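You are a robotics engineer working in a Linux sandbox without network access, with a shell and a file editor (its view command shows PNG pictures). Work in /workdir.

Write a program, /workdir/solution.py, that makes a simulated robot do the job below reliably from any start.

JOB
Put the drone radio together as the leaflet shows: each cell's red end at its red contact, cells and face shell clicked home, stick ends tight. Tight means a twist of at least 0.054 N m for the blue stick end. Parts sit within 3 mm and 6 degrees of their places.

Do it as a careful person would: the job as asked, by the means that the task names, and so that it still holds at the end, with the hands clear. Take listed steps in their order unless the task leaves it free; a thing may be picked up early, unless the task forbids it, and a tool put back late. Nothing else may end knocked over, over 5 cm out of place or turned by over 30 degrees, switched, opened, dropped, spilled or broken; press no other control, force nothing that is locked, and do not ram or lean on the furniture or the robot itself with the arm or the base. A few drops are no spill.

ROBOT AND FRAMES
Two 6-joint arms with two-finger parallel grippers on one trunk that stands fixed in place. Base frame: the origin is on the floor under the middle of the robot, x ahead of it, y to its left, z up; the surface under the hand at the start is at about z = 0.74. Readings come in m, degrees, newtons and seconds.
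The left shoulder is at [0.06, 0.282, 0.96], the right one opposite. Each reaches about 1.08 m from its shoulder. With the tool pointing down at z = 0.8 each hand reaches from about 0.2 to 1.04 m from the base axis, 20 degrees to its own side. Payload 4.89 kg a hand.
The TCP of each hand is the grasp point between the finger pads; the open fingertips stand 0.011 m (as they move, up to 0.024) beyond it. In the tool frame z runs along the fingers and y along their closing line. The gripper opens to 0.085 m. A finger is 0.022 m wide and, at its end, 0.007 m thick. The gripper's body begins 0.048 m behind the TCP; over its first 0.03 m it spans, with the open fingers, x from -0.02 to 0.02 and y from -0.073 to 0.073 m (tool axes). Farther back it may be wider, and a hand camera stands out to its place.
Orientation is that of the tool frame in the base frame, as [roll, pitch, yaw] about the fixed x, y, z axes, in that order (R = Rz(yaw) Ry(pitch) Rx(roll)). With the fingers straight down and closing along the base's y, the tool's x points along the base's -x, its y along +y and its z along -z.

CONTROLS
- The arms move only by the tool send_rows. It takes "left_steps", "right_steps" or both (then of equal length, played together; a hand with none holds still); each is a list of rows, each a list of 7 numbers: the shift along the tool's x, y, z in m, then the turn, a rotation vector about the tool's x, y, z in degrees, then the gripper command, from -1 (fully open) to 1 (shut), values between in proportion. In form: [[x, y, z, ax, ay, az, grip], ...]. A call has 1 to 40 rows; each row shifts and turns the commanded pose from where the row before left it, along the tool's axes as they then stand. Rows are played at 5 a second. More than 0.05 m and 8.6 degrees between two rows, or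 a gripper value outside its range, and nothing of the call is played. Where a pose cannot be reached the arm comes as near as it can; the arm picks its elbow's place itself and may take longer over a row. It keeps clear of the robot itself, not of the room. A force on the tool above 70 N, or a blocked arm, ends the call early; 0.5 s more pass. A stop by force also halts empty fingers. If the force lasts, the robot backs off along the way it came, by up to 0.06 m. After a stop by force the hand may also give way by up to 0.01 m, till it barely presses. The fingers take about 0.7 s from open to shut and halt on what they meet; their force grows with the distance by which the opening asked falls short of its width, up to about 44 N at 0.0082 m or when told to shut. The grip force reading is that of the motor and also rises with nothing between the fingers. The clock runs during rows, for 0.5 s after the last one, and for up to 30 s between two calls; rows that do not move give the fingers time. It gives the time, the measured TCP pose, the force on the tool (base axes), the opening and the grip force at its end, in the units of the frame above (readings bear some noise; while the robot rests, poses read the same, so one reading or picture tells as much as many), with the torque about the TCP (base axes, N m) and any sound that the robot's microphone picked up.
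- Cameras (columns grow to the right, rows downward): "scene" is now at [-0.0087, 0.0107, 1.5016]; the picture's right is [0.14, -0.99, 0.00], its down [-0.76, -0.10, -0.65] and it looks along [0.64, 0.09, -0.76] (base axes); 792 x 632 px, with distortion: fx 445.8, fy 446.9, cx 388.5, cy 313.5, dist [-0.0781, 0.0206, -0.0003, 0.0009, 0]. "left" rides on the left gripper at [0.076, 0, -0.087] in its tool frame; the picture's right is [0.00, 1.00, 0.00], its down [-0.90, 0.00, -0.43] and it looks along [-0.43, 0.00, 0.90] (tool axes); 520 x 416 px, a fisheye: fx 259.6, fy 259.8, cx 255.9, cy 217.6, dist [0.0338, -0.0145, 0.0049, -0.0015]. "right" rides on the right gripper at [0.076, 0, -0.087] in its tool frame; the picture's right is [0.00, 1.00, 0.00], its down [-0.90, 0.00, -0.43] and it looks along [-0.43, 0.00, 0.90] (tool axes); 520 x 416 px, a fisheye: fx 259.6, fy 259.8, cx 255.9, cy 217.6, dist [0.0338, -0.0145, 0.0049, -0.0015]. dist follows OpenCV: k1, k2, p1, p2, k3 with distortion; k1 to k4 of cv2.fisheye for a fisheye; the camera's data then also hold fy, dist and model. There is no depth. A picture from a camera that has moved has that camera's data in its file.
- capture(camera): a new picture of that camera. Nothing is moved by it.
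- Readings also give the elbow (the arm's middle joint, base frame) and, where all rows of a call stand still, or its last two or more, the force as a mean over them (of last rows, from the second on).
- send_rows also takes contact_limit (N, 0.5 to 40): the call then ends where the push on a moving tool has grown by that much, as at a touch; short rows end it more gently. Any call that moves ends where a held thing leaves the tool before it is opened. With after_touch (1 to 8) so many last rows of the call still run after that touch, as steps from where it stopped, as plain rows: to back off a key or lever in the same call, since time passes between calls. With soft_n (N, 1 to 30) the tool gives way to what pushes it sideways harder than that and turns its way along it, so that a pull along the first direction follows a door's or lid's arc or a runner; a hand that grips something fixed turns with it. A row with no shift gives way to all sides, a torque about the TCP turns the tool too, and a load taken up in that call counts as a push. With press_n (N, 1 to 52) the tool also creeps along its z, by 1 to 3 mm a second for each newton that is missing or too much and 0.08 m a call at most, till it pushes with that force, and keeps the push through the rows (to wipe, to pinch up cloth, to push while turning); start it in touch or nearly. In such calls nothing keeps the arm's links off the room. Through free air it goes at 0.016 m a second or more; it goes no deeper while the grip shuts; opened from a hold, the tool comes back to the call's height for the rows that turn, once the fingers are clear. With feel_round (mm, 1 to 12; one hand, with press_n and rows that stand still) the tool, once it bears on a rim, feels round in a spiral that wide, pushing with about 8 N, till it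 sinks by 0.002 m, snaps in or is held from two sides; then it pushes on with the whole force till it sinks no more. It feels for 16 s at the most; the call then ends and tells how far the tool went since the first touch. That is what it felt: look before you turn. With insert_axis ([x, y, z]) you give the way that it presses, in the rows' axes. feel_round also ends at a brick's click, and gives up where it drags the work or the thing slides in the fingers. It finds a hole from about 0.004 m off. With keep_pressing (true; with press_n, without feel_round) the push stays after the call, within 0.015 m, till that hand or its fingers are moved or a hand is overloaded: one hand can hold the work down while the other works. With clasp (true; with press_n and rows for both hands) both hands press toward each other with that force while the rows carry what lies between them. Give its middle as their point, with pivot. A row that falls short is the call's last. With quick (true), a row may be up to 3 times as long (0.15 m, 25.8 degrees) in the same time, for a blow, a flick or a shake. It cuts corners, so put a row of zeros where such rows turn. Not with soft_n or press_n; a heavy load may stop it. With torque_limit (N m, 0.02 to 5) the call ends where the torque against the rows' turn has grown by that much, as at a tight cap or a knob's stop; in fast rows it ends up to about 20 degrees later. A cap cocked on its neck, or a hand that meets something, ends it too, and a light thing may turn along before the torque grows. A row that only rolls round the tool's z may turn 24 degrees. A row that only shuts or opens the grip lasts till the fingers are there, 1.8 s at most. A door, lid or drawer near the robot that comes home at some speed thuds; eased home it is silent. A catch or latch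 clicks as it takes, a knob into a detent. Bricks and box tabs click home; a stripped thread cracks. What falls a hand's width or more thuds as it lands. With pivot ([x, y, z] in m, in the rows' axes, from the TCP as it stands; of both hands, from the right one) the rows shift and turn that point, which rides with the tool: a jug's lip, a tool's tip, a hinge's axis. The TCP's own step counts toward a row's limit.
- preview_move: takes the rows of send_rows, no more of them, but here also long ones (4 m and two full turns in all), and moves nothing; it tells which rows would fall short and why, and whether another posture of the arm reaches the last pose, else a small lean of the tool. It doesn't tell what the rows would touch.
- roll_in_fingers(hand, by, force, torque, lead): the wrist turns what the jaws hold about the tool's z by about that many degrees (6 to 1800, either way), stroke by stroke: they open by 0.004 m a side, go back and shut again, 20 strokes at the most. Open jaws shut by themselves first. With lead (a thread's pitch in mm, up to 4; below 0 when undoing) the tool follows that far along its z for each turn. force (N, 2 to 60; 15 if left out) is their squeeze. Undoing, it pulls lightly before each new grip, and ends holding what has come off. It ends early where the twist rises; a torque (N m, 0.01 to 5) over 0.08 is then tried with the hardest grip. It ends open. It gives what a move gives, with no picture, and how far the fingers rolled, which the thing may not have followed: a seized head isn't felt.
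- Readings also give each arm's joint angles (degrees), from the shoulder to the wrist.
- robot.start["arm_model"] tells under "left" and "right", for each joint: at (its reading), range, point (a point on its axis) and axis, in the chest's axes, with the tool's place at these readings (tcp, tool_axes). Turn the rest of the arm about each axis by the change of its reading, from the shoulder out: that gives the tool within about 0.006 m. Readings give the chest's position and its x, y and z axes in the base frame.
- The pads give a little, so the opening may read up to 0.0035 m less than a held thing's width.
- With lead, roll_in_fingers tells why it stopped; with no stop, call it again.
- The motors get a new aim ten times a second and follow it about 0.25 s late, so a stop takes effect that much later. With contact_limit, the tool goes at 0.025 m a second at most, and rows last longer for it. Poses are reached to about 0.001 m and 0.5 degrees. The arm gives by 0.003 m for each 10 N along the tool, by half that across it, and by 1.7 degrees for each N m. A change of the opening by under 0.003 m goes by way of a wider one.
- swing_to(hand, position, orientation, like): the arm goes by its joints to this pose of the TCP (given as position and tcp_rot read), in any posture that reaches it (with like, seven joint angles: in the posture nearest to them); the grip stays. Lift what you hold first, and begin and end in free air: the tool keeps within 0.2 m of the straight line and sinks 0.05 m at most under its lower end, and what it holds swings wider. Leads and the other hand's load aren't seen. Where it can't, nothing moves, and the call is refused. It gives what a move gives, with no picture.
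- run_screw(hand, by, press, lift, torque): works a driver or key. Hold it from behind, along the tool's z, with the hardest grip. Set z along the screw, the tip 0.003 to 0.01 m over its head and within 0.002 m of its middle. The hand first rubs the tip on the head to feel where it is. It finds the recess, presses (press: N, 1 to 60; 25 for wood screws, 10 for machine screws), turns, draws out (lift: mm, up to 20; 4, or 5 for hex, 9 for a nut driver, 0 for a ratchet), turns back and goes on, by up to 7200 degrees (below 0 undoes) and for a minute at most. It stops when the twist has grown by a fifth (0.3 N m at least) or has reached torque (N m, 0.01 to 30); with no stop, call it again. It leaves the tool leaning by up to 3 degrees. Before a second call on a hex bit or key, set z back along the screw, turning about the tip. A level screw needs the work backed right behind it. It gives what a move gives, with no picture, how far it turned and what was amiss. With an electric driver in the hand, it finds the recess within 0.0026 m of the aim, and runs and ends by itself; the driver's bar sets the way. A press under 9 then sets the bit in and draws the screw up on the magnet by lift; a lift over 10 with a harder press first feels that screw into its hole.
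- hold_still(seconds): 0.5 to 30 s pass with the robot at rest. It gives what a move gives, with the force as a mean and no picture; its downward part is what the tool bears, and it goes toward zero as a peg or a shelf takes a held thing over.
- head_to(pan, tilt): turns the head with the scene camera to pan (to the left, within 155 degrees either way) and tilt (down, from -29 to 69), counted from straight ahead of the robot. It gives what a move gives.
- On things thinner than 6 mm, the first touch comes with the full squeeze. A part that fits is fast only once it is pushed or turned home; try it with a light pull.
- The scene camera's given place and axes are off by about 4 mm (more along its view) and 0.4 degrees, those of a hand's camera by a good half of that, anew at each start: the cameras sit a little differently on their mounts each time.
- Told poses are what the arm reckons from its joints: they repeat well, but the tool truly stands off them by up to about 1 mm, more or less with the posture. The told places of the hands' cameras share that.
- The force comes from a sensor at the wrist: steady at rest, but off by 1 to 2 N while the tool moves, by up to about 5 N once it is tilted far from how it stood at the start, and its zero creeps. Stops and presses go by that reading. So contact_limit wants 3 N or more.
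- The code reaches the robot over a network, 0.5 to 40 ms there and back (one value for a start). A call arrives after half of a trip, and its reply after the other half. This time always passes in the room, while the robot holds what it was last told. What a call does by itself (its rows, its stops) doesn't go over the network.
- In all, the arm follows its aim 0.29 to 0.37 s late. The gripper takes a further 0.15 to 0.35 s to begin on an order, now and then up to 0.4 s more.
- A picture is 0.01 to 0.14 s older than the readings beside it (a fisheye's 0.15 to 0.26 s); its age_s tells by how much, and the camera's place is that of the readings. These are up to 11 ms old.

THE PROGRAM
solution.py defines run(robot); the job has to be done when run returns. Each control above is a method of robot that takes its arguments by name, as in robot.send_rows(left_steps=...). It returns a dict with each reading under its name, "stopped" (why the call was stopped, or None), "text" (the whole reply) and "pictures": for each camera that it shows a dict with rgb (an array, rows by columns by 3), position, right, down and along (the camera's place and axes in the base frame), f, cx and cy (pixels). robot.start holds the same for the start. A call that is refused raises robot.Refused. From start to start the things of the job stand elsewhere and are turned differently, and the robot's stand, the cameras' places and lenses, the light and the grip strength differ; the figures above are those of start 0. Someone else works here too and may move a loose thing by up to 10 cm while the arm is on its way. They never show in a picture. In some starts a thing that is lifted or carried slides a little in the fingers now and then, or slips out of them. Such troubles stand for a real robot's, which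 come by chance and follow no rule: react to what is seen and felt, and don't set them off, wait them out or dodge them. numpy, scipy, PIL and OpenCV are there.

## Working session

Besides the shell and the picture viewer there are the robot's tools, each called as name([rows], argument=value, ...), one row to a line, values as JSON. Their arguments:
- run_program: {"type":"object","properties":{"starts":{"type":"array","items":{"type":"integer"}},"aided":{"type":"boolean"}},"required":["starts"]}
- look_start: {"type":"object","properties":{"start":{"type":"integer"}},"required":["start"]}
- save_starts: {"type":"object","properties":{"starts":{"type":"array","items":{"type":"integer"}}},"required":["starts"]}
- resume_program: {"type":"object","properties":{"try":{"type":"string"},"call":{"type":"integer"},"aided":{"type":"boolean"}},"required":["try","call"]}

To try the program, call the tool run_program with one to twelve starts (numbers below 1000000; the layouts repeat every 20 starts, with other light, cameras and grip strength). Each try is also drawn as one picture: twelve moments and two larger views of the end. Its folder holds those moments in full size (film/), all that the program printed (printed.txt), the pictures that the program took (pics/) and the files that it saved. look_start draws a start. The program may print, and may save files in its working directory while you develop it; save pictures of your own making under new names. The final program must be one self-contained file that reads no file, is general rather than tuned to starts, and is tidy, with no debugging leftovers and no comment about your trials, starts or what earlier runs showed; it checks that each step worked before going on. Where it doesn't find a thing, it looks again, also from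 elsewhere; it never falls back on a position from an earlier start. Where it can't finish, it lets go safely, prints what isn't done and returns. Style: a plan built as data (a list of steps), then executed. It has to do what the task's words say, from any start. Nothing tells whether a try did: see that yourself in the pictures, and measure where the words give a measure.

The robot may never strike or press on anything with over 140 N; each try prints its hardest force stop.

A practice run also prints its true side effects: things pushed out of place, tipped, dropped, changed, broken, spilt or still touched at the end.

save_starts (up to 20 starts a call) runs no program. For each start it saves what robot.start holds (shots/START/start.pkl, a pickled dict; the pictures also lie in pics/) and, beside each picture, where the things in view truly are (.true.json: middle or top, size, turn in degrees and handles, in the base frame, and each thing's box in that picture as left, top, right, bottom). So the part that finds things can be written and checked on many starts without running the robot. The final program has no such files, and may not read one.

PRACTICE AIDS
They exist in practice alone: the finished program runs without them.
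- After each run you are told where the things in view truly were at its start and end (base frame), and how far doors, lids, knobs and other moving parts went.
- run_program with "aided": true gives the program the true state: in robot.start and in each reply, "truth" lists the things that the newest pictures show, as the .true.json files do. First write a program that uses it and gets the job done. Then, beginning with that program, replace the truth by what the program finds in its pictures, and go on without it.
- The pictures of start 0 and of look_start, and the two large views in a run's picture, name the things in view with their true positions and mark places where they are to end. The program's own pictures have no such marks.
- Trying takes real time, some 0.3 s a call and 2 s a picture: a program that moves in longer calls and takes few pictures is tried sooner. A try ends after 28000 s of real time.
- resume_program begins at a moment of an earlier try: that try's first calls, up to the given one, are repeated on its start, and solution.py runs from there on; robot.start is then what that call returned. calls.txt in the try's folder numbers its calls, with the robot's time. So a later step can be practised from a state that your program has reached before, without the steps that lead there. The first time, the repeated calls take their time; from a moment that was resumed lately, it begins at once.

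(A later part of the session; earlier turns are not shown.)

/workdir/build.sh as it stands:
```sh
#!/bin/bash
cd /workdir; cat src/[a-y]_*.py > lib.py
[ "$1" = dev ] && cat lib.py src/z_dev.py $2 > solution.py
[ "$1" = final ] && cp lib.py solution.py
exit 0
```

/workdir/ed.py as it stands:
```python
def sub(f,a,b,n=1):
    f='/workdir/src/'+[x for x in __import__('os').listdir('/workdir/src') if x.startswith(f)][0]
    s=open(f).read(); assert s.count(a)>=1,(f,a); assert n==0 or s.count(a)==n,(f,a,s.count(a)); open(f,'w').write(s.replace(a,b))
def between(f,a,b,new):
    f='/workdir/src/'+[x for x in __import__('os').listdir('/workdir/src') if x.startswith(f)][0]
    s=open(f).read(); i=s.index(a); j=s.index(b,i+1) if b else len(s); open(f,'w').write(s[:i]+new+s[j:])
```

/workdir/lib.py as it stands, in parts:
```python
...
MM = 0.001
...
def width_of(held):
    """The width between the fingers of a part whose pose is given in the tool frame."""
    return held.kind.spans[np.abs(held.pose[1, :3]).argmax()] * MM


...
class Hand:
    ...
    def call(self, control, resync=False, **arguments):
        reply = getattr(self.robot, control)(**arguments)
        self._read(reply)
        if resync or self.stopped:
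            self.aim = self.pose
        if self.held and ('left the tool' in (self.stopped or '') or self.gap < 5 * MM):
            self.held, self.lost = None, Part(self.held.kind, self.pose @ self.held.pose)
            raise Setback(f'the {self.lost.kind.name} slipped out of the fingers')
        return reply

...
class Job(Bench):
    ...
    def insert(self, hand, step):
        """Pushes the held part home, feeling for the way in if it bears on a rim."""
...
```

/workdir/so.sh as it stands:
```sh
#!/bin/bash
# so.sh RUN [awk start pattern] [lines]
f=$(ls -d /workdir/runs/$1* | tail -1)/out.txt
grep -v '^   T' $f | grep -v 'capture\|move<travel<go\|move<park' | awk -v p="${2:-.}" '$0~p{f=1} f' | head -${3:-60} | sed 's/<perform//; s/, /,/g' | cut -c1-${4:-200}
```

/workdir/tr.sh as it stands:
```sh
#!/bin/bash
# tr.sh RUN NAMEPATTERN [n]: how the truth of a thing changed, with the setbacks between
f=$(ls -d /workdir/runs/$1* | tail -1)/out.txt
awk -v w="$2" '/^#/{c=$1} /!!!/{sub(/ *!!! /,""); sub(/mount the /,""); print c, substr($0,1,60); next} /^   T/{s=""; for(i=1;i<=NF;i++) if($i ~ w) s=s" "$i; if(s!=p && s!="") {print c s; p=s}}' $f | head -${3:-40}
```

run_program(starts=[137,213,207,217,219,220,221,222,223,224], aided=true)

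```text
start 137: the program ran to its end; ended at 1033 s after 457 calls; force stops 0; side effects: none; picture: runs/028_start137/film.png
truly, at the start (base frame, m): radio back shell middle [0.63, 0.142, 0.751], turned -135.0 degrees; stick gimbal middle [0.746, -0.109, 0.762], turned 50.0 degrees; stick gimbal middle [0.526, -0.14, 0.762], turned 113.0 degrees; lithium cell middle [0.46, 0.281, 0.749], turned -129.0 degrees; lithium cell middle [0.472, 0.059, 0.757], turned -85.0 degrees; radio face shell middle [0.615, 0.34, 0.757], turned 4.0 degrees; blue stick end middle [0.607, -0.006, 0.749], turned 125.0 degrees; blue stick end middle [0.703, -0.018, 0.749], turned 143.0 degrees; red plug middle [0.57, -0.222, 0.746], turned 180.0 degrees; peg block middle [0.62, -0.085, 0.747], turned -90.0 degrees; cell rest middle [0.467, 0.111, 0.749], turned -85.0 degrees; yellow plug middle [0.625, -0.28, 0.746], turned 180.0 degrees; blue plug middle [0.515, -0.267, 0.746], turned 180.0 degrees; green plug middle [0.46, -0.23, 0.746], turned 180.0 degrees; radio leaflet middle [0.91, 0.187, 0.873], turned -96.0 degrees; purple spacer middle [0.538, 0.561, 0.763], turned -90.0 degrees
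truly, at the end (base frame, m): radio back shell middle [0.634, 0.14, 0.751], turned -135.0 degrees; stick gimbal middle [0.676, 0.166, 0.766], turned 134.0 degrees; stick gimbal middle [0.608, 0.098, 0.766], turned -46.0 degrees; radio face shell middle [0.626, 0.147, 0.771], turned -135.0 degrees; blue stick end middle [0.608, 0.098, 0.79], turned -149.0 degrees; blue stick end middle [0.676, 0.166, 0.79], turned 155.0 degrees; purple spacer middle [0.538, 0.561, 0.763], turned -90.0 degrees; brass thumb nut middle [0.538, 0.609, 0.753], turned -90.0 degrees; purple spacer middle [0.588, 0.561, 0.763], turned -90.0 degrees; brass thumb nut middle [0.588, 0.609, 0.753], turned -90.0 degrees; orange motor arm middle [0.533, 0.724, 0.757], turned -90.0 degrees; purple spacer middle [0.638, 0.561, 0.763], turned -90.0 degrees; brass thumb nut middle [0.638, 0.609, 0.753], turned -90.0 degrees; peg board middle [0.638, 0.585, 0.747], turned -90.0 degrees; silver motor arm middle [0.598, 0.724, 0.757], turned -90.0 degrees

start 213: the program ran to its end; ended at 1136 s after 494 calls; force stops 0; side effects: none; picture: runs/028_start213/film.png
truly, at the start (base frame, m): radio back shell middle [0.67, 0.183, 0.751], turned -80.0 degrees; stick gimbal middle [0.51, -0.017, 0.762], turned 2.0 degrees; stick gimbal middle [0.667, 0.025, 0.762], turned 47.0 degrees; lithium cell middle [0.502, 0.202, 0.751], turned -14.0 degrees; lithium cell middle [0.519, 0.063, 0.749], turned 178.0 degrees; radio face shell middle [0.652, 0.36, 0.757], turned -3.0 degrees; blue stick end middle [0.623, -0.122, 0.749], turned -74.0 degrees; blue stick end middle [0.779, 0.029, 0.749], turned -69.0 degrees; red plug middle [0.62, -0.172, 0.746], turned 180.0 degrees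; blue plug middle [0.565, -0.217, 0.746], turned 180.0 degrees; peg block middle [0.67, -0.035, 0.747], turned -90.0 degrees; green plug middle [0.51, -0.18, 0.746], turned 180.0 degrees; yellow plug middle [0.675, -0.23, 0.746], turned 180.0 degrees; cell rest middle [0.533, 0.182, 0.749], turned -86.0 degrees; purple spacer middle [0.638, 0.611, 0.763], turned -90.0 degrees; purple spacer middle [0.688, 0.611, 0.763], turned -90.0 degrees
truly, at the end (base frame, m): radio back shell middle [0.665, 0.216, 0.751], turned -80.0 degrees; stick gimbal middle [0.685, 0.171, 0.766], turned 99.0 degrees; stick gimbal middle [0.668, 0.265, 0.766], turned 9.0 degrees; radio face shell middle [0.655, 0.214, 0.771], turned -80.0 degrees; blue stick end middle [0.685, 0.171, 0.79], turned -71.0 degrees; blue stick end middle [0.668, 0.265, 0.79], turned 107.0 degrees; purple spacer middle [0.588, 0.611, 0.763], turned -90.0 degrees; brass thumb nut middle [0.588, 0.659, 0.753], turned -90.0 degrees; purple spacer middle [0.638, 0.611, 0.763], turned -90.0 degrees

start 207: the program ran to its end; ended at 1209 s after 513 calls; force stops 0; side effects: none; picture: runs/028_start207/film.png
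truly, at the start (base frame, m): radio back shell middle [0.579, 0.168, 0.751], turned -94.0 degrees; stick gimbal middle [0.425, -0.01, 0.762], turned -31.0 degrees; stick gimbal middle [0.42, -0.157, 0.762], turned 13.0 degrees; lithium cell middle [0.423, 0.291, 0.749], turned -89.0 degrees; lithium cell middle [0.414, 0.066, 0.751], turned -177.0 degrees; radio face shell middle [0.599, 0.419, 0.757], turned 79.0 degrees; blue stick end middle [0.537, 0.051, 0.749], turned -145.0 degrees; blue stick end middle [0.538, -0.045, 0.749], turned 34.0 degrees; purple spacer middle [0.638, 0.561, 0.763], turned -90.0 degrees; peg block middle [0.57, -0.085, 0.747], turned -90.0 degrees; red plug middle [0.52, -0.222, 0.746], turned 180.0 degrees; red antenna middle [0.688, 0.609, 0.777], turned -90.0 degrees; purple spacer middle [0.588, 0.561, 0.763], turned -90.0 degrees; yellow plug middle [0.575, -0.28, 0.746], turned 180.0 degrees; blue plug middle [0.465, -0.267, 0.746], turned 180.0 degrees; purple spacer middle [0.538, 0.561, 0.763], turned -90.0 degrees
truly, at the end (base frame, m): radio back shell middle [0.579, 0.167, 0.751], turned -95.0 degrees; stick gimbal middle [0.595, 0.214, 0.766], turned -95.0 degrees; stick gimbal middle [0.587, 0.118, 0.766], turned -6.0 degrees; radio face shell middle [0.569, 0.168, 0.771], turned -95.0 degrees; blue stick end middle [0.587, 0.118, 0.79], turned 137.0 degrees; blue stick end middle [0.595, 0.214, 0.79], turned 140.0 degrees; purple spacer middle [0.488, 0.561, 0.763], turned -90.0 degrees; brass thumb nut middle [0.488, 0.609, 0.753], turned -90.0 degrees; purple spacer middle [0.538, 0.561, 0.763], turned -90.0 degrees; brass thumb nut middle [0.538, 0.609, 0.753], turned -90.0 degrees; orange motor arm middle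 [0.483, 0.724, 0.757], turned -90.0 degrees; purple spacer middle [0.588, 0.561, 0.763], turned -90.0 degrees; brass thumb nut middle [0.588, 0.609, 0.753], turned -90.0 degrees; peg board middle [0.588, 0.585, 0.747], turned -90.0 degrees; silver motor arm middle [0.548, 0.724, 0.757], turned -90.0 degrees; purple spacer middle [0.638, 0.561, 0.763], turned -90.0 degrees

start 217: the program ran to its end; ended at 1329 s after 576 calls; force stops 0; side effects: none; picture: runs/028_start217/film.png
truly, at the start (base frame, m): radio back shell middle [0.63, 0.142, 0.751], turned -135.0 degrees; stick gimbal middle [0.746, -0.109, 0.762], turned 50.0 degrees; stick gimbal middle [0.526, -0.14, 0.762], turned 113.0 degrees; lithium cell middle [0.46, 0.281, 0.749], turned -129.0 degrees; lithium cell middle [0.472, 0.059, 0.757], turned -85.0 degrees; radio face shell middle [0.615, 0.34, 0.757], turned 4.0 degrees; blue stick end middle [0.607, -0.006, 0.749], turned 125.0 degrees; blue stick end middle [0.703, -0.018, 0.749], turned 143.0 degrees; yellow plug middle [0.625, -0.28, 0.746], turned 180.0 degrees; red plug middle [0.57, -0.222, 0.746], turned 180.0 degrees; blue plug middle [0.515, -0.267, 0.746], turned 180.0 degrees; green plug middle [0.46, -0.23, 0.746], turned 180.0 degrees; cell rest middle [0.467, 0.111, 0.749], turned -85.0 degrees; peg block middle [0.62, -0.085, 0.747], turned -90.0 degrees; purple spacer middle [0.538, 0.561, 0.763], turned -90.0 degrees; purple spacer middle [0.588, 0.561, 0.763], turned -90.0 degrees
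truly, at the end (base frame, m): radio back shell middle [0.629, 0.135, 0.751], turned -133.0 degrees; stick gimbal middle [0.671, 0.162, 0.766], turned 45.0 degrees; stick gimbal middle [0.605, 0.092, 0.766], turned 46.0 degrees; radio face shell middle [0.622, 0.142, 0.771], turned -133.0 degrees; blue stick end middle [0.605, 0.092, 0.79], turned 100.0 degrees; blue stick end middle [0.671, 0.162, 0.79], turned 114.0 degrees; purple spacer middle [0.538, 0.561, 0.763], turned -90.0 degrees; brass thumb nut middle [0.538, 0.609, 0.753], turned -90.0 degrees; purple spacer middle [0.588, 0.561, 0.763], turned -90.0 degrees; brass thumb nut middle [0.588, 0.609, 0.753], turned -90.0 degrees; orange motor arm middle [0.533, 0.724, 0.757], turned -90.0 degrees; purple spacer middle [0.638, 0.561, 0.763], turned -90.0 degrees; brass thumb nut middle [0.638, 0.609, 0.753], turned -90.0 degrees; peg board middle [0.638, 0.585, 0.747], turned -90.0 degrees; silver motor arm middle [0.598, 0.724, 0.757], turned -90.0 degrees

start 219: the program ran to its end; ended at 1126 s after 478 calls; force stops 0; side effects: none; picture: runs/028_start219/film.png
truly, at the start (base frame, m): radio back shell middle [0.622, 0.12, 0.751], turned -83.0 degrees; stick gimbal middle [0.426, 0.009, 0.762], turned -49.0 degrees; stick gimbal middle [0.54, -0.149, 0.762], turned 156.0 degrees; lithium cell middle [0.449, 0.301, 0.751], turned 30.0 degrees; lithium cell middle [0.467, 0.189, 0.757], turned -64.0 degrees; radio face shell middle [0.599, 0.334, 0.757], turned -90.0 degrees; blue stick end middle [0.406, -0.097, 0.749], turned -109.0 degrees; blue stick end middle [0.709, -0.145, 0.749], turned -5.0 degrees; yellow plug middle [0.575, -0.28, 0.746], turned 180.0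 degrees; red plug middle [0.52, -0.222, 0.746], turned 180.0 degrees; blue plug middle [0.465, -0.267, 0.746], turned 180.0 degrees; green plug middle [0.41, -0.23, 0.746], turned 180.0 degrees; peg block middle [0.57, -0.085, 0.747], turned -90.0 degrees; purple spacer middle [0.638, 0.561, 0.763], turned -90.0 degrees; purple spacer middle [0.588, 0.561, 0.763], turned -90.0 degrees; radio leaflet middle [0.83, 0.139, 0.873], turned -89.0 degrees
truly, at the end (base frame, m): radio back shell middle [0.625, 0.119, 0.751], turned -84.0 degrees; stick gimbal middle [0.631, 0.168, 0.766], turned -85.0 degrees; stick gimbal middle [0.641, 0.072, 0.766], turned 95.0 degrees; radio face shell middle [0.614, 0.118, 0.771], turned -84.0 degrees; blue stick end middle [0.631, 0.168, 0.79], turned -101.0 degrees; blue stick end middle [0.641, 0.072, 0.79], turned -14.0 degrees; purple spacer middle [0.488, 0.561, 0.763], turned -90.0 degrees; brass thumb nut middle [0.488, 0.609, 0.753], turned -90.0 degrees; purple spacer middle [0.538, 0.561, 0.763], turned -90.0 degrees; brass thumb nut middle [0.538, 0.609, 0.753], turned -90.0 degrees; purple spacer middle [0.588, 0.561, 0.763], turned -90.0 degrees; orange motor arm middle [0.483, 0.724, 0.757], turned -90.0 degrees; brass thumb nut middle [0.588, 0.609, 0.753], turned -90.0 degrees; peg board middle [0.588, 0.585, 0.747], turned -90.0 degrees; silver motor arm middle [0.548, 0.724, 0.757], turned -90.0 degrees; purple spacer middle [0.638, 0.561, 0.763], turned -90.0 degrees

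start 220: the program ran to its end; ended at 1002 s after 440 calls; force stops 0; side effects: none; picture: runs/028_start220/film.png
truly, at the start (base frame, m): radio back shell middle [0.662, 0.094, 0.751], turned -177.0 degrees; stick gimbal middle [0.682, -0.222, 0.762], turned 78.0 degrees; stick gimbal middle [0.704, -0.019, 0.762], turned -87.0 degrees; lithium cell middle [0.517, 0.072, 0.757], turned 82.0 degrees; lithium cell middle [0.596, -0.033, 0.749], turned -73.0 degrees; radio face shell middle [0.624, 0.272, 0.757], turned -5.0 degrees; blue stick end middle [0.664, -0.077, 0.749], turned -37.0 degrees; blue stick end middle [0.742, -0.082, 0.749], turned -132.0 degrees; green plug middle [0.51, -0.28, 0.746], turned 180.0 degrees; peg block middle [0.67, -0.135, 0.747], turned -90.0 degrees; red plug middle [0.62, -0.272, 0.746], turned 180.0 degrees; blue plug middle [0.565, -0.317, 0.746], turned 180.0 degrees; cell rest middle [0.509, 0.021, 0.749], turned -98.0 degrees; yellow plug middle [0.675, -0.33, 0.746], turned 180.0 degrees; purple spacer middle [0.688, 0.511, 0.763], turned -90.0 degrees; purple spacer middle [0.638, 0.511, 0.763], turned -90.0 degrees
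truly, at the end (base frame, m): radio back shell middle [0.661, 0.093, 0.751], turned -178.0 degrees; stick gimbal middle [0.709, 0.084, 0.766], turned 1.0 degrees; stick gimbal middle [0.613, 0.08, 0.766], turned -179.0 degrees; radio face shell middle [0.661, 0.104, 0.771], turned -178.0 degrees; blue stick end middle [0.613, 0.08, 0.79], turned -41.0 degrees; blue stick end middle [0.709, 0.084, 0.79], turned -149.0 degrees; purple spacer middle [0.588, 0.511, 0.763], turned -90.0 degrees; brass thumb nut middle [0.588, 0.559, 0.753], turned -90.0 degrees; orange motor arm middle [0.583, 0.674, 0.757], turned -90.0 degrees; purple spacer middle [0.638, 0.511, 0.763], turned -90.0 degrees; brass thumb nut middle [0.638, 0.559, 0.753], turned -90.0 degrees; green plug middle [0.51, -0.28, 0.746], turned 180.0 degrees; blue plug middle [0.565, -0.317, 0.746], turned 180.0 degrees

start 221: the program ran to its end; ended at 991 s after 421 calls; force stops 0; side effects: none; picture: runs/028_start221/film.png
truly, at the start (base frame, m): radio back shell middle [0.617, 0.103, 0.751], turned -93.0 degrees; stick gimbal middle [0.452, -0.012, 0.762], turned 36.0 degrees; stick gimbal middle [0.58, -0.025, 0.762], turned 177.0 degrees; lithium cell middle [0.419, 0.191, 0.749], turned 88.0 degrees; lithium cell middle [0.435, 0.073, 0.751], turned -170.0 degrees; radio face shell middle [0.59, 0.363, 0.757], turned 148.0 degrees; blue stick end middle [0.735, 0.158, 0.749], turned -25.0 degrees; blue stick end middle [0.689, -0.105, 0.749], turned 179.0 degrees; peg block middle [0.62, -0.085, 0.747], turned -90.0 degrees; red plug middle [0.57, -0.222, 0.746], turned 180.0 degrees; green plug middle [0.46, -0.23, 0.746], turned 180.0 degrees; purple spacer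 middle [0.638, 0.561, 0.763], turned -90.0 degrees; blue plug middle [0.515, -0.267, 0.746], turned 180.0 degrees; purple spacer middle [0.588, 0.561, 0.763], turned -90.0 degrees; purple spacer middle [0.688, 0.561, 0.763], turned -90.0 degrees; purple spacer middle [0.538, 0.561, 0.763], turned -90.0 degrees
truly, at the end (base frame, m): radio back shell middle [0.62, 0.101, 0.751], turned -94.0 degrees; stick gimbal middle [0.635, 0.148, 0.766], turned 85.0 degrees; stick gimbal middle [0.628, 0.052, 0.766], turned 85.0 degrees; radio face shell middle [0.609, 0.102, 0.771], turned -94.0 degrees; blue stick end middle [0.628, 0.052, 0.79], turned -41.0 degrees; blue stick end middle [0.635, 0.148, 0.79], turned 149.0 degrees; purple spacer middle [0.538, 0.561, 0.763], turned -90.0 degrees; brass thumb nut middle [0.538, 0.609, 0.753], turned -90.0 degrees; purple spacer middle [0.588, 0.561, 0.763], turned -90.0 degrees; brass thumb nut middle [0.588, 0.609, 0.753], turned -90.0 degrees; orange motor arm middle [0.533, 0.724, 0.757], turned -90.0 degrees; purple spacer middle [0.638, 0.561, 0.763], turned -90.0 degrees; brass thumb nut middle [0.638, 0.609, 0.753], turned -90.0 degrees; peg board middle [0.638, 0.585, 0.747], turned -90.0 degrees; silver motor arm middle [0.598, 0.724, 0.757], turned -90.0 degrees

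start 222: the program ran to its end; ended at 1367 s after 474 calls; force stops 0; side effects: rc cell1 on the floor; picture: runs/028_start222/film.png
truly, at the start (base frame, m): radio back shell middle [0.668, 0.097, 0.751], turned -104.0 degrees; stick gimbal middle [0.517, -0.169, 0.762], turned 140.0 degrees; stick gimbal middle [0.54, -0.022, 0.762], turned 74.0 degrees; lithium cell middle [0.495, 0.238, 0.751], turned 177.0 degrees; lithium cell middle [0.478, -0.013, 0.749], turned 87.0 degrees; radio face shell middle [0.631, 0.301, 0.757], turned -2.0 degrees; blue stick end middle [0.607, -0.213, 0.749], turned 62.0 degrees; blue stick end middle [0.782, -0.136, 0.749], turned 36.0 degrees; red plug middle [0.57, -0.222, 0.746], turned 180.0 degrees; yellow plug middle [0.625, -0.28, 0.746], turned 180.0 degrees; blue plug middle [0.515, -0.267, 0.746], turned 180.0 degrees; green plug middle [0.46, -0.23, 0.746], turned 180.0 degrees; peg block middle [0.62, -0.085, 0.747], turned -90.0 degrees; cell rest middle [0.475, 0.178, 0.749], turned -71.0 degrees; radio leaflet middle [0.893, 0.152, 0.873], turned -96.0 degrees
truly, at the end (base frame, m): radio back shell middle [0.669, 0.098, 0.751], turned -104.0 degrees; stick gimbal middle [0.517, -0.169, 0.762], turned 140.0 degrees; stick gimbal middle [0.54, -0.022, 0.762], turned 74.0 degrees; lithium cell middle [0.619, 0.069, 0.757], turned -104.0 degrees; lithium cell middle [0.404, -0.058, 0.009], turned 150.0 degrees; radio face shell middle [0.631, 0.301, 0.757], turned -2.0 degrees; blue stick end middle [0.607, -0.213, 0.749], turned 62.0 degrees; blue stick end middle [0.782, -0.136, 0.749], turned 36.0 degrees; purple spacer middle [0.538, 0.561, 0.763], turned -90.0 degrees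; brass thumb nut middle [0.538, 0.609, 0.753], turned -90.0 degrees; purple spacer middle [0.588, 0.561, 0.763], turned -90.0 degrees; brass thumb nut middle [0.588, 0.609, 0.753], turned -90.0 degrees; orange motor arm middle [0.533, 0.724, 0.757], turned -90.0 degrees; purple spacer middle [0.638, 0.561, 0.763], turned -90.0 degrees; brass thumb nut middle [0.638, 0.609, 0.753], turned -90.0 degrees; peg board middle [0.638, 0.585, 0.747], turned -90.0 degrees

start 223: the program ran to its end; ended at 1176 s after 496 calls; force stops 0; side effects: none; picture: runs/028_start223/film.png
truly, at the start (base frame, m): radio back shell middle [0.701, 0.036, 0.751], turned -65.0 degrees; stick gimbal middle [0.557, -0.154, 0.762], turned -48.0 degrees; stick gimbal middle [0.863, -0.214, 0.762], turned 35.0 degrees; lithium cell middle [0.53, 0.243, 0.749], turned 16.0 degrees; lithium cell middle [0.509, -0.026, 0.751], turned -14.0 degrees; radio face shell middle [0.716, 0.283, 0.757], turned -73.0 degrees; blue stick end middle [0.669, -0.137, 0.749], turned 3.0 degrees; blue stick end middle [0.735, -0.121, 0.749], turned -105.0 degrees; green plug middle [0.51, -0.33, 0.746], turned -180.0 degrees; blue plug middle [0.565, -0.367, 0.746], turned -180.0 degrees; red plug middle [0.62, -0.322, 0.746], turned -180.0 degrees; yellow plug middle [0.675, -0.38, 0.746], turned -180.0 degrees; peg block middle [0.67, -0.185, 0.747], turned -90.0 degrees; cell rest middle [0.536, 0.019, 0.749], turned -86.0 degrees; purple spacer middle [0.638, 0.461, 0.763], turned -90.0 degrees; purple spacer middle [0.588, 0.461, 0.763], turned -90.0 degrees
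truly, at the end (base frame, m): radio back shell middle [0.7, 0.032, 0.751], turned -64.0 degrees; stick gimbal middle [0.69, 0.081, 0.766], turned -65.0 degrees; stick gimbal middle [0.732, -0.006, 0.766], turned 115.0 degrees; radio face shell middle [0.691, 0.028, 0.771], turned -64.0 degrees; blue stick end middle [0.69, 0.081, 0.79], turned -39.0 degrees; blue stick end middle [0.732, -0.006, 0.79], turned -152.0 degrees; purple spacer middle [0.588, 0.461, 0.763], turned -90.0 degrees; brass thumb nut middle [0.588, 0.509, 0.753], turned -90.0 degrees; orange motor arm middle [0.583, 0.624, 0.757], turned -90.0 degrees; green plug middle [0.51, -0.33, 0.746], turned -180.0 degrees; blue plug middle [0.565, -0.367, 0.746], turned -180.0 degrees; purple spacer middle [0.638, 0.461, 0.763], turned -90.0 degrees; brass thumb nut middle [0.638, 0.509, 0.753], turned -90.0 degrees

start 224: the program ran to its end; ended at 1092 s after 468 calls; force stops 0; side effects: none; picture: runs/028_start224/film.png
truly, at the start (base frame, m): radio back shell middle [0.723, 0.15, 0.751], turned -67.0 degrees; stick gimbal middle [0.588, 0.033, 0.762], turned -93.0 degrees; stick gimbal middle [0.726, -0.14, 0.762], turned 170.0 degrees; lithium cell middle [0.522, 0.398, 0.749], turned -94.0 degrees; lithium cell middle [0.512, 0.125, 0.751], turned -7.0 degrees; radio face shell middle [0.667, 0.379, 0.757], turned -118.0 degrees; blue stick end middle [0.537, -0.071, 0.749], turned -32.0 degrees; blue stick end middle [0.707, -0.01, 0.749], turned -124.0 degrees; blue plug middle [0.565, -0.217, 0.746], turned 180.0 degrees; yellow plug middle [0.675, -0.23, 0.746], turned 180.0 degrees; red plug middle [0.62, -0.172, 0.746], turned 180.0 degrees; green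 plug middle [0.51, -0.18, 0.746], turned 180.0 degrees; cell rest middle [0.563, 0.171, 0.749], turned -108.0 degrees; peg block middle [0.67, -0.035, 0.747], turned -90.0 degrees; purple spacer middle [0.638, 0.611, 0.763], turned -90.0 degrees; purple spacer middle [0.588, 0.611, 0.763], turned -90.0 degrees
truly, at the end (base frame, m): radio back shell middle [0.723, 0.15, 0.751], turned -68.0 degrees; stick gimbal middle [0.716, 0.199, 0.766], turned -70.0 degrees; stick gimbal middle [0.752, 0.11, 0.766], turned 111.0 degrees; radio face shell middle [0.714, 0.147, 0.771], turned -69.0 degrees; blue stick end middle [0.716, 0.199, 0.79], turned -33.0 degrees; blue stick end middle [0.752, 0.11, 0.79], turned -171.0 degrees; purple spacer middle [0.588, 0.611, 0.763], turned -90.0 degrees; brass thumb nut middle [0.588, 0.659, 0.753], turned -90.0 degrees; purple spacer middle [0.638, 0.611, 0.763], turned -90.0 degrees
```

```bash
cd /workdir; cat /tmp/reg.txt; for d in runs/028*; do echo "== $d"; grep '!!!' $d/out.txt | grep -v 'DROP\|slipped out' | sed 's/   !!! //; s/mount the //' | uniq -c | cut -c1-90| tr -s ' ' | tr '\n' '|'; echo; done; grep -h twists runs/028*/out.txt | cut -c1-120; ./tr.sh 028_start222 'm.cell|cell' 12
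```

```text
## cell cases1.pkl
5 s 1 found 1 wrong 0 median [ 1.22  1.4  91.12  5.19  0.23]
## cell cases2.pkl
40 215 cell (48, 50) [544  12 759] t 93 -> [  2.05 161.15  93.61   8.45   2.05]
41 215 cell (52, 54) [544  12 759] t 93 -> [ 2.11  1.21 81.63  7.38  2.01]
9 s 2 found 1 wrong 1 median [ 2.08 81.18 87.62  7.92  2.03]
## stick cases1.pkl
11 147 stick end (310, 312) [528  26 747] t 88 -> [ 1.63  2.4  86.9   2.1   1.57]
19 136 stick end (341, 343) [710 -47 747] t 86 -> [  1.62 134.86   0.43   2.79   1.62]
52 155 stick end (309, 311) [674 -62 747] t 86 -> [  1.72 151.49  90.51   2.48   1.72]
53 155 stick end (313, 315) [674 -62 747] t 86 -> [ 1.66  0.88 81.11  3.08  1.63]
61 167 stick end (355, 357) [560  51 749] t 180 -> [ 1.62 97.79  0.    3.43  1.62]
34 s 29 found 26 wrong 3 median [ 1.65  0.88 87.58  2.1   0.  ]
## stick cases2.pkl
15 150 stick end (528, 530) [ 520 -168  747] t 86 -> [ 1.59  1.37 92.77  3.    1.34]
24 212 stick end (324, 326) [709  98 783] t 0 -> [1.79 0.98 0.45 4.8  1.16]
29 s 18 found 18 wrong 0 median [ 1.66  1.31 88.6   2.56  0.  ]
## face cases1.pkl
38 142 face shell (295, 297) [682 204 780] t 14 -> [  1.08   1.05  14.69 132.57   0.34]
928 s 14 found 14 wrong 0 median [  2.03   0.81  11.01 125.34   0.09]
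## face cases2.pkl
38 213 face shell (934, 936) [671 167 782] t 17 -> [ 0.35 16.12  9.27 18.14  0.14]
364 s 12 found 11 wrong 0 median [ 1.8   0.89 15.68 65.12  0.21]
== runs/028_start137
 1 right cell: the cell has to be taken afresh| 5 right gimbal: the left arm fell short| 1 right stick end: the stick end has to be taken afresh| 1 The radio is together.|
== runs/028_start207
 1 right cell: the cell has to be taken afresh| 1 left cell: the cell has to be taken afresh| 1 left gimbal: the gimbal has to be taken afresh| 1 right gimbal: the fingers missed the gimbal| 1 left stick end: the stick end has to be taken afresh| 1 The radio is together.|
== runs/028_start213
 1 right cell: the cell has to be taken afresh| 1 right cell: it is not home| 1 left gimbal: the radio has been moved| 1 right stick end: the stick end has to be taken afresh| 1 The radio is together.|
== runs/028_start217
 2 face shell: it is not home| 1 face shell: the radio has been moved| 1 left stick end: the stick end has to be taken afresh| 1 The radio is together.|
== runs/028_start219
 1 right cell: the cell has to be taken afresh| 2 left stick end: the stick end is not where it was| 1 left stick end: the stick end has to be taken afresh| 1 The radio is together.|
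== runs/028_start220
 2 right gimbal: the left arm fell short| 1 right stick end: the fingers missed the stick end| 1 The radio is together.|
== runs/028_start221
 1 left gimbal: the gimbal has to be taken afresh| 1 left stick end: the fingers missed the stick end| 1 The radio is together.|
== runs/028_start222
 1 right cell: the cell is not where it was| 20 left cell: no loose cell is in sight| 1 Not done: left cell, mount the right gimbal, mount the left gimbal, mount the face|
== runs/028_start223
 1 left gimbal: the gimbal has been moved| 2 right stick end: the stick end has to be taken afresh| 1 The radio is together.|
== runs/028_start224
 1 left gimbal: the gimbal has to be taken afresh| 2 right stick end: the stick end has to be taken afresh| 1 The radio is together.|
   twists 0.002 [0.088 0.098 0.098] F 0.014
   twists -0.005 [0.095 0.085 0.095] F 0.014
   twists -0.01 [0.1  0.09 0.07] F 0.014
   twists 0.001 [0.069 0.089 0.099] F 0.014
   twists 0.004 [0.076 0.076 0.076] F 0.0139
   twists -0.002 [0.082 0.073 0.082] F 0.0139
   twists -0.005 [0.075 0.065 0.065 0.085 0.075 0.065 0.055 0.075 0.065 0.065 0.075 0.095] F 0.0141
   twists -0.012 [0.053 0.072 0.072 0.072 0.053 0.082 0.092] F 0.0141
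   twists -0.002 [0.082 0.092 0.092] F 0.0141
   twists -0.005 [0.085 0.095 0.095] F 0.0141
   twists -0.004 [0.084 0.094 0.104] F 0.0141
   twists 0.0 [0.04 0.09 0.11] F 0.0141
   twists 0.006 [0.104 0.094 0.114] F 0.014
   twists 0.011 [0.089 0.119 0.099] F 0.014
   twists -0.01 [0.01 0.08 0.1  0.09] F 0.0141
   twists -0.008 [0.068 0.088 0.108] F 0.0141
   twists 0.02 [0.07 0.08 0.1 ] F 0.0141
   twists 0.035 [0.075 0.095 0.055 0.085] F 0.0141
#3 cell[495,238,751]y177t103 cell[478,-13,749]y87t0
#37 DROP right cell 0.75 [583.5, 48.6, 814.8] [-0.833, -0.553, -
#39 right cell: the cell slipped out of the fingers
#44 cell[495,238,751]y177t103 cell[404,-58,9]y150t84
#54 right cell: the cell is not where it was
#86 cell[620,70,782]y-104t103 cell[404,-58,9]y150t84
#88 cell[619,69,775]y-104t103 cell[404,-58,9]y150t84
#95 cell[619,69,757]y-104t103 cell[404,-58,9]y150t84
#113 left cell: no loose cell is in sight
#129 left cell: no loose cell is in sight
#149 left cell: no loose cell is in sight
#169 left cell: no loose cell is in sight
```

```bash
cd /workdir && grep -v '^   T' runs/028_start137/out.txt | grep -B7 -m2 'fell short' | cut -c1-250; echo; grep -v '^   T' runs/028_start220/out.txt | grep -B5 -m1 'fell short' | cut -c1-250; grep -c 'fell short' runs/02[5-7]*/out.txt | grep -v ':0'
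```

```text
#191 t358 _bring2<mount<carry_out [3] l p[601.2,85.9,805.7] r[-180.0,-0.2,-136.3] F[-0.87,0.28,0.05] Tz-0.01 g49.5/0 
#192 t360 _bring2<mount<carry_out [5] l p[601.8,85.4,808.6] r[-179.9,-0.1,-136.3] F[-0.57,0.01,4.3] Tz-0.01 g6.0/36 
#193 t362 move<travel<go [5] l p[605.9,97.7,807.7] r[-179.9,-0.6,-135.4] F[-2.21,-0.3,5.22] Tz-0.03 g6.0/36 
#194 capture left look<look_from<bring
   held 0.4 [7.4, 0.1, 9.9] [0.0, -10.7, 0.0]
   fit measure_radio back 1 [622.8, 148.8, 740.0] [-134.7, 0.0, 0.0] d [-0.2, -0.1, -0.0] 0.0deg q0.84
#195 t366 move<travel<go [6] l p[611.0,105.3,806.0] r[-179.6,-10.7,-134.9] F[-6.28,0.45,22.12] Tz0.08 g6.0/36 
   !!! mount the right gimbal: the left arm fell short
#196 t374 move<travel<go [30] l p[528.4,24.5,798.3] r[-179.7,-11.1,89.9] F[-0.17,0.88,5.6] Tz-0.01 g6.0/36 
   !!! mount the right gimbal: the left arm fell short

#128 t244 move<travel<go [6] l p[615.1,80.9,808.2] r[-179.9,0.1,-176.8] F[0.96,-0.43,4.38] Tz-0.04 g6.1/27 
#129 capture left look<look_from<bring
   held 0.47 [6.2, 0.3, 13.6] [0.0, -13.8, 0.1]
   fit measure_radio back 1 [660.6, 104.8, 740.0] [-177.3, 0.0, 0.0] d [-0.5, 0.2, -0.0] 0.0deg q0.83
#130 t247 move<travel<go [6] l p[623.9,79.9,809.4] r[179.7,-13.4,-177.0] F[-3.66,-1.36,20.84] Tz-0.05 g6.1/27 
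   !!! mount the right gimbal: the left arm fell short
runs/025_start154/out.txt:1
```

```bash
cd /workdir && python - <<'E'
import sys; sys.path.insert(0,'/workdir')
from ed import *
sub('e_',"or self.gap < 5 * MM):","or self.gap < 0.6 * width_of(self.held)):")
E
./build.sh dev && cp -r src /tmp/src_f && ./so.sh 028_start217 'DROP face' 70 210 | grep -v 'fit \|look_twice' | head -60
```

```text
   !!! DROP face shell 0.69 [616.6,207.3,805.2] [-91.8,0.1,0.2]
#218 t406 _bring2<mount<carry_out [3] l p[617.4,207.2,851.2] r[179.9,0.0,178.3] F[0.01,0.51,0.06] Tz0.01 g22.4/0 
#219 t408 _bring2<mount<carry_out [5] l p[617.3,207.2,851.2] r[179.9,0.0,178.3] F[0.15,0.35,0.33] Tz0.01 g0.0/14 
   !!! mount the face shell: the face shell slipped out of the fingers
#220 t409 open<let_go<free_hands [1] l p[617.4,207.2,851.2] r[179.9,0.0,178.3] F[0.16,0.39,0.31] Tz0.03 g7.9/0 
#221 t411 move<let_go<free_hands [5] l p[617.6,206.1,881.2] r[179.9,0.0,178.3] F[-0.3,0.54,0.11] Tz0.0 g7.9/0 
#222 t413 open<let_go<free_hands [1] l p[617.6,206.1,881.2] r[179.9,0.0,178.3] F[-0.19,0.31,-0.35] Tz0.01 g85.1/0 
   sight face shell 2  0.13 [649,216,757]  ; 0.04 [595,125,757] 
   sight face shell 2 fallen 0.70 [637,219,772] [0.04,0.15,0.99] ; 0.03 [599,171,788]  ; 0.03 [669,232,780] 
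   grasp 1.5 [638.1,223.1,800.8] [176.9,-2.1,171.6] h3 [12. 26.  3.]
#245 t488 open<pick<mount [1] l p[640.5,231.7,865.1] r[-171.8,-2.8,-177.7] F[-0.47,-0.08,-0.05] Tz0.01 g26.0/0 
#246 t490 move<pick<mount [5] l p[639.8,230.6,849.9] r[-171.8,-2.8,-177.2] F[-0.42,0.15,0.18] Tz0.03 g26.0/0 
#247 t493 feel<pick<mount [12,4] l p[637.6,223.3,800.6] r[-171.8,-2.8,-177.2] F[-0.15,0.12,0.17] Tz0.01 g26.0/0 
#248 t494 open<shut<pick [1] l p[637.6,223.4,800.6] r[-171.7,-2.8,-177.2] F[0.16,0.29,0.25] Tz0.0 g12.1/20 
#249 t496 move<insert<mount [6] l p[637.4,219.8,802.2] r[-179.5,-0.5,-174.2] F[-1.08,1.03,3.1] Tz-0.13 g12.8/19 
#250 t498 feel<insert<mount [7,12] l p[637.7,220.0,800.9] r[-179.3,-0.1,-174.3] F[-0.2,0.1,1.3] Tz-0.03 g13.2/20 stopped in row 6 (left hand): TOUCH
#251 t499 feel<insert<mount [9,19.200000000000003] l p[638.0,220.0,800.8] r[-179.0,-0.1,-174.3] F[0.1,-0.2,1.1] Tz0.02 g13.2/20 stopped in row 7 (left hand): TOUCH
#252 t501 open<let_go<release [1] l p[638.0,219.8,800.5] r[-179.5,-0.2,-174.3] F[-0.03,-0.26,1.97] Tz0.01 g21.1/0 
#253 t503 move<let_go<release [6] l p[638.1,220.3,844.3] r[-179.5,-0.1,-174.3] F[-0.03,0.62,-0.2] Tz-0.01 g21.1/0 
#254 t505 open<let_go<release [1] l p[638.1,220.3,844.3] r[-179.5,-0.1,-174.3] F[0.12,0.55,-0.35] Tz-0.01 g84.7/0 
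   !!! mount the face shell: it is not home
   sight face shell 2  0.13 [649,211,757]  ; 0.03 [600,119,757] 
   sight face shell 2 fallen 0.67 [639,216,772] [0.04,0.15,0.99] ; 0.03 [638,119,759]  ; 0.02 [601,124,766] [-0.0,-0.16,0.99]
   grasp 1.5 [639.7,219.8,800.5] [176.5,-2.2,171.6] h3 [12. 26.  3.]
#293 t613 open<pick<mount [1] l p[642.6,229.1,865.5] r[-171.7,-2.6,-177.1] F[-0.18,-0.1,0.11] Tz-0.01 g26.0/0 
#294 t614 move<pick<mount [5] l p[641.2,227.6,849.6] r[-171.7,-2.6,-177.1] F[0.3,0.21,0.05] Tz0.0 g26.0/0 
#295 t618 feel<pick<mount [13,4] l p[639.1,220.4,800.0] r[-171.7,-2.6,-177.1] F[-0.02,0.14,0.41] Tz0.01 g26.0/0 
#296 t619 open<shut<pick [1] l p[639.1,220.4,800.1] r[-171.7,-2.6,-177.1] F[-0.16,-0.01,0.61] Tz0.03 g12.1/20 
#297 t621 move<insert<mount [6] l p[637.6,217.1,802.0] r[-179.6,-0.1,-174.1] F[-0.82,1.25,4.37] Tz-0.15 g12.8/20 
#298 t623 feel<insert<mount [7,12] l p[638.4,217.3,800.5] r[-179.2,0.1,-174.3] F[-0.3,0.4,2.4] Tz-0.05 g13.2/20 stopped in row 6 (left hand): TOUCH
#299 t625 feel<insert<mount [9,19.200000000000003] l p[638.6,217.3,800.3] r[-178.8,0.2,-174.4] F[0.2,-0.3,1.3] Tz-0.01 g13.2/20 stopped in row 7 (left hand): TOUCH
#300 t626 open<let_go<release [1] l p[638.7,217.5,800.4] r[-179.3,0.1,-174.4] F[0.24,0.61,2.27] Tz0.02 g20.9/0 
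#301 t628 move<let_go<release [6] l p[638.0,217.3,844.3] r[-179.3,0.2,-174.4] F[-0.03,-0.09,-0.31] Tz0.01 g21.1/0 
#302 t629 open<let_go<release [1] l p[638.0,217.3,844.3] r[-179.3,0.2,-174.4] F[0.0,-0.06,-0.33] Tz0.01 g85.1/0 
```

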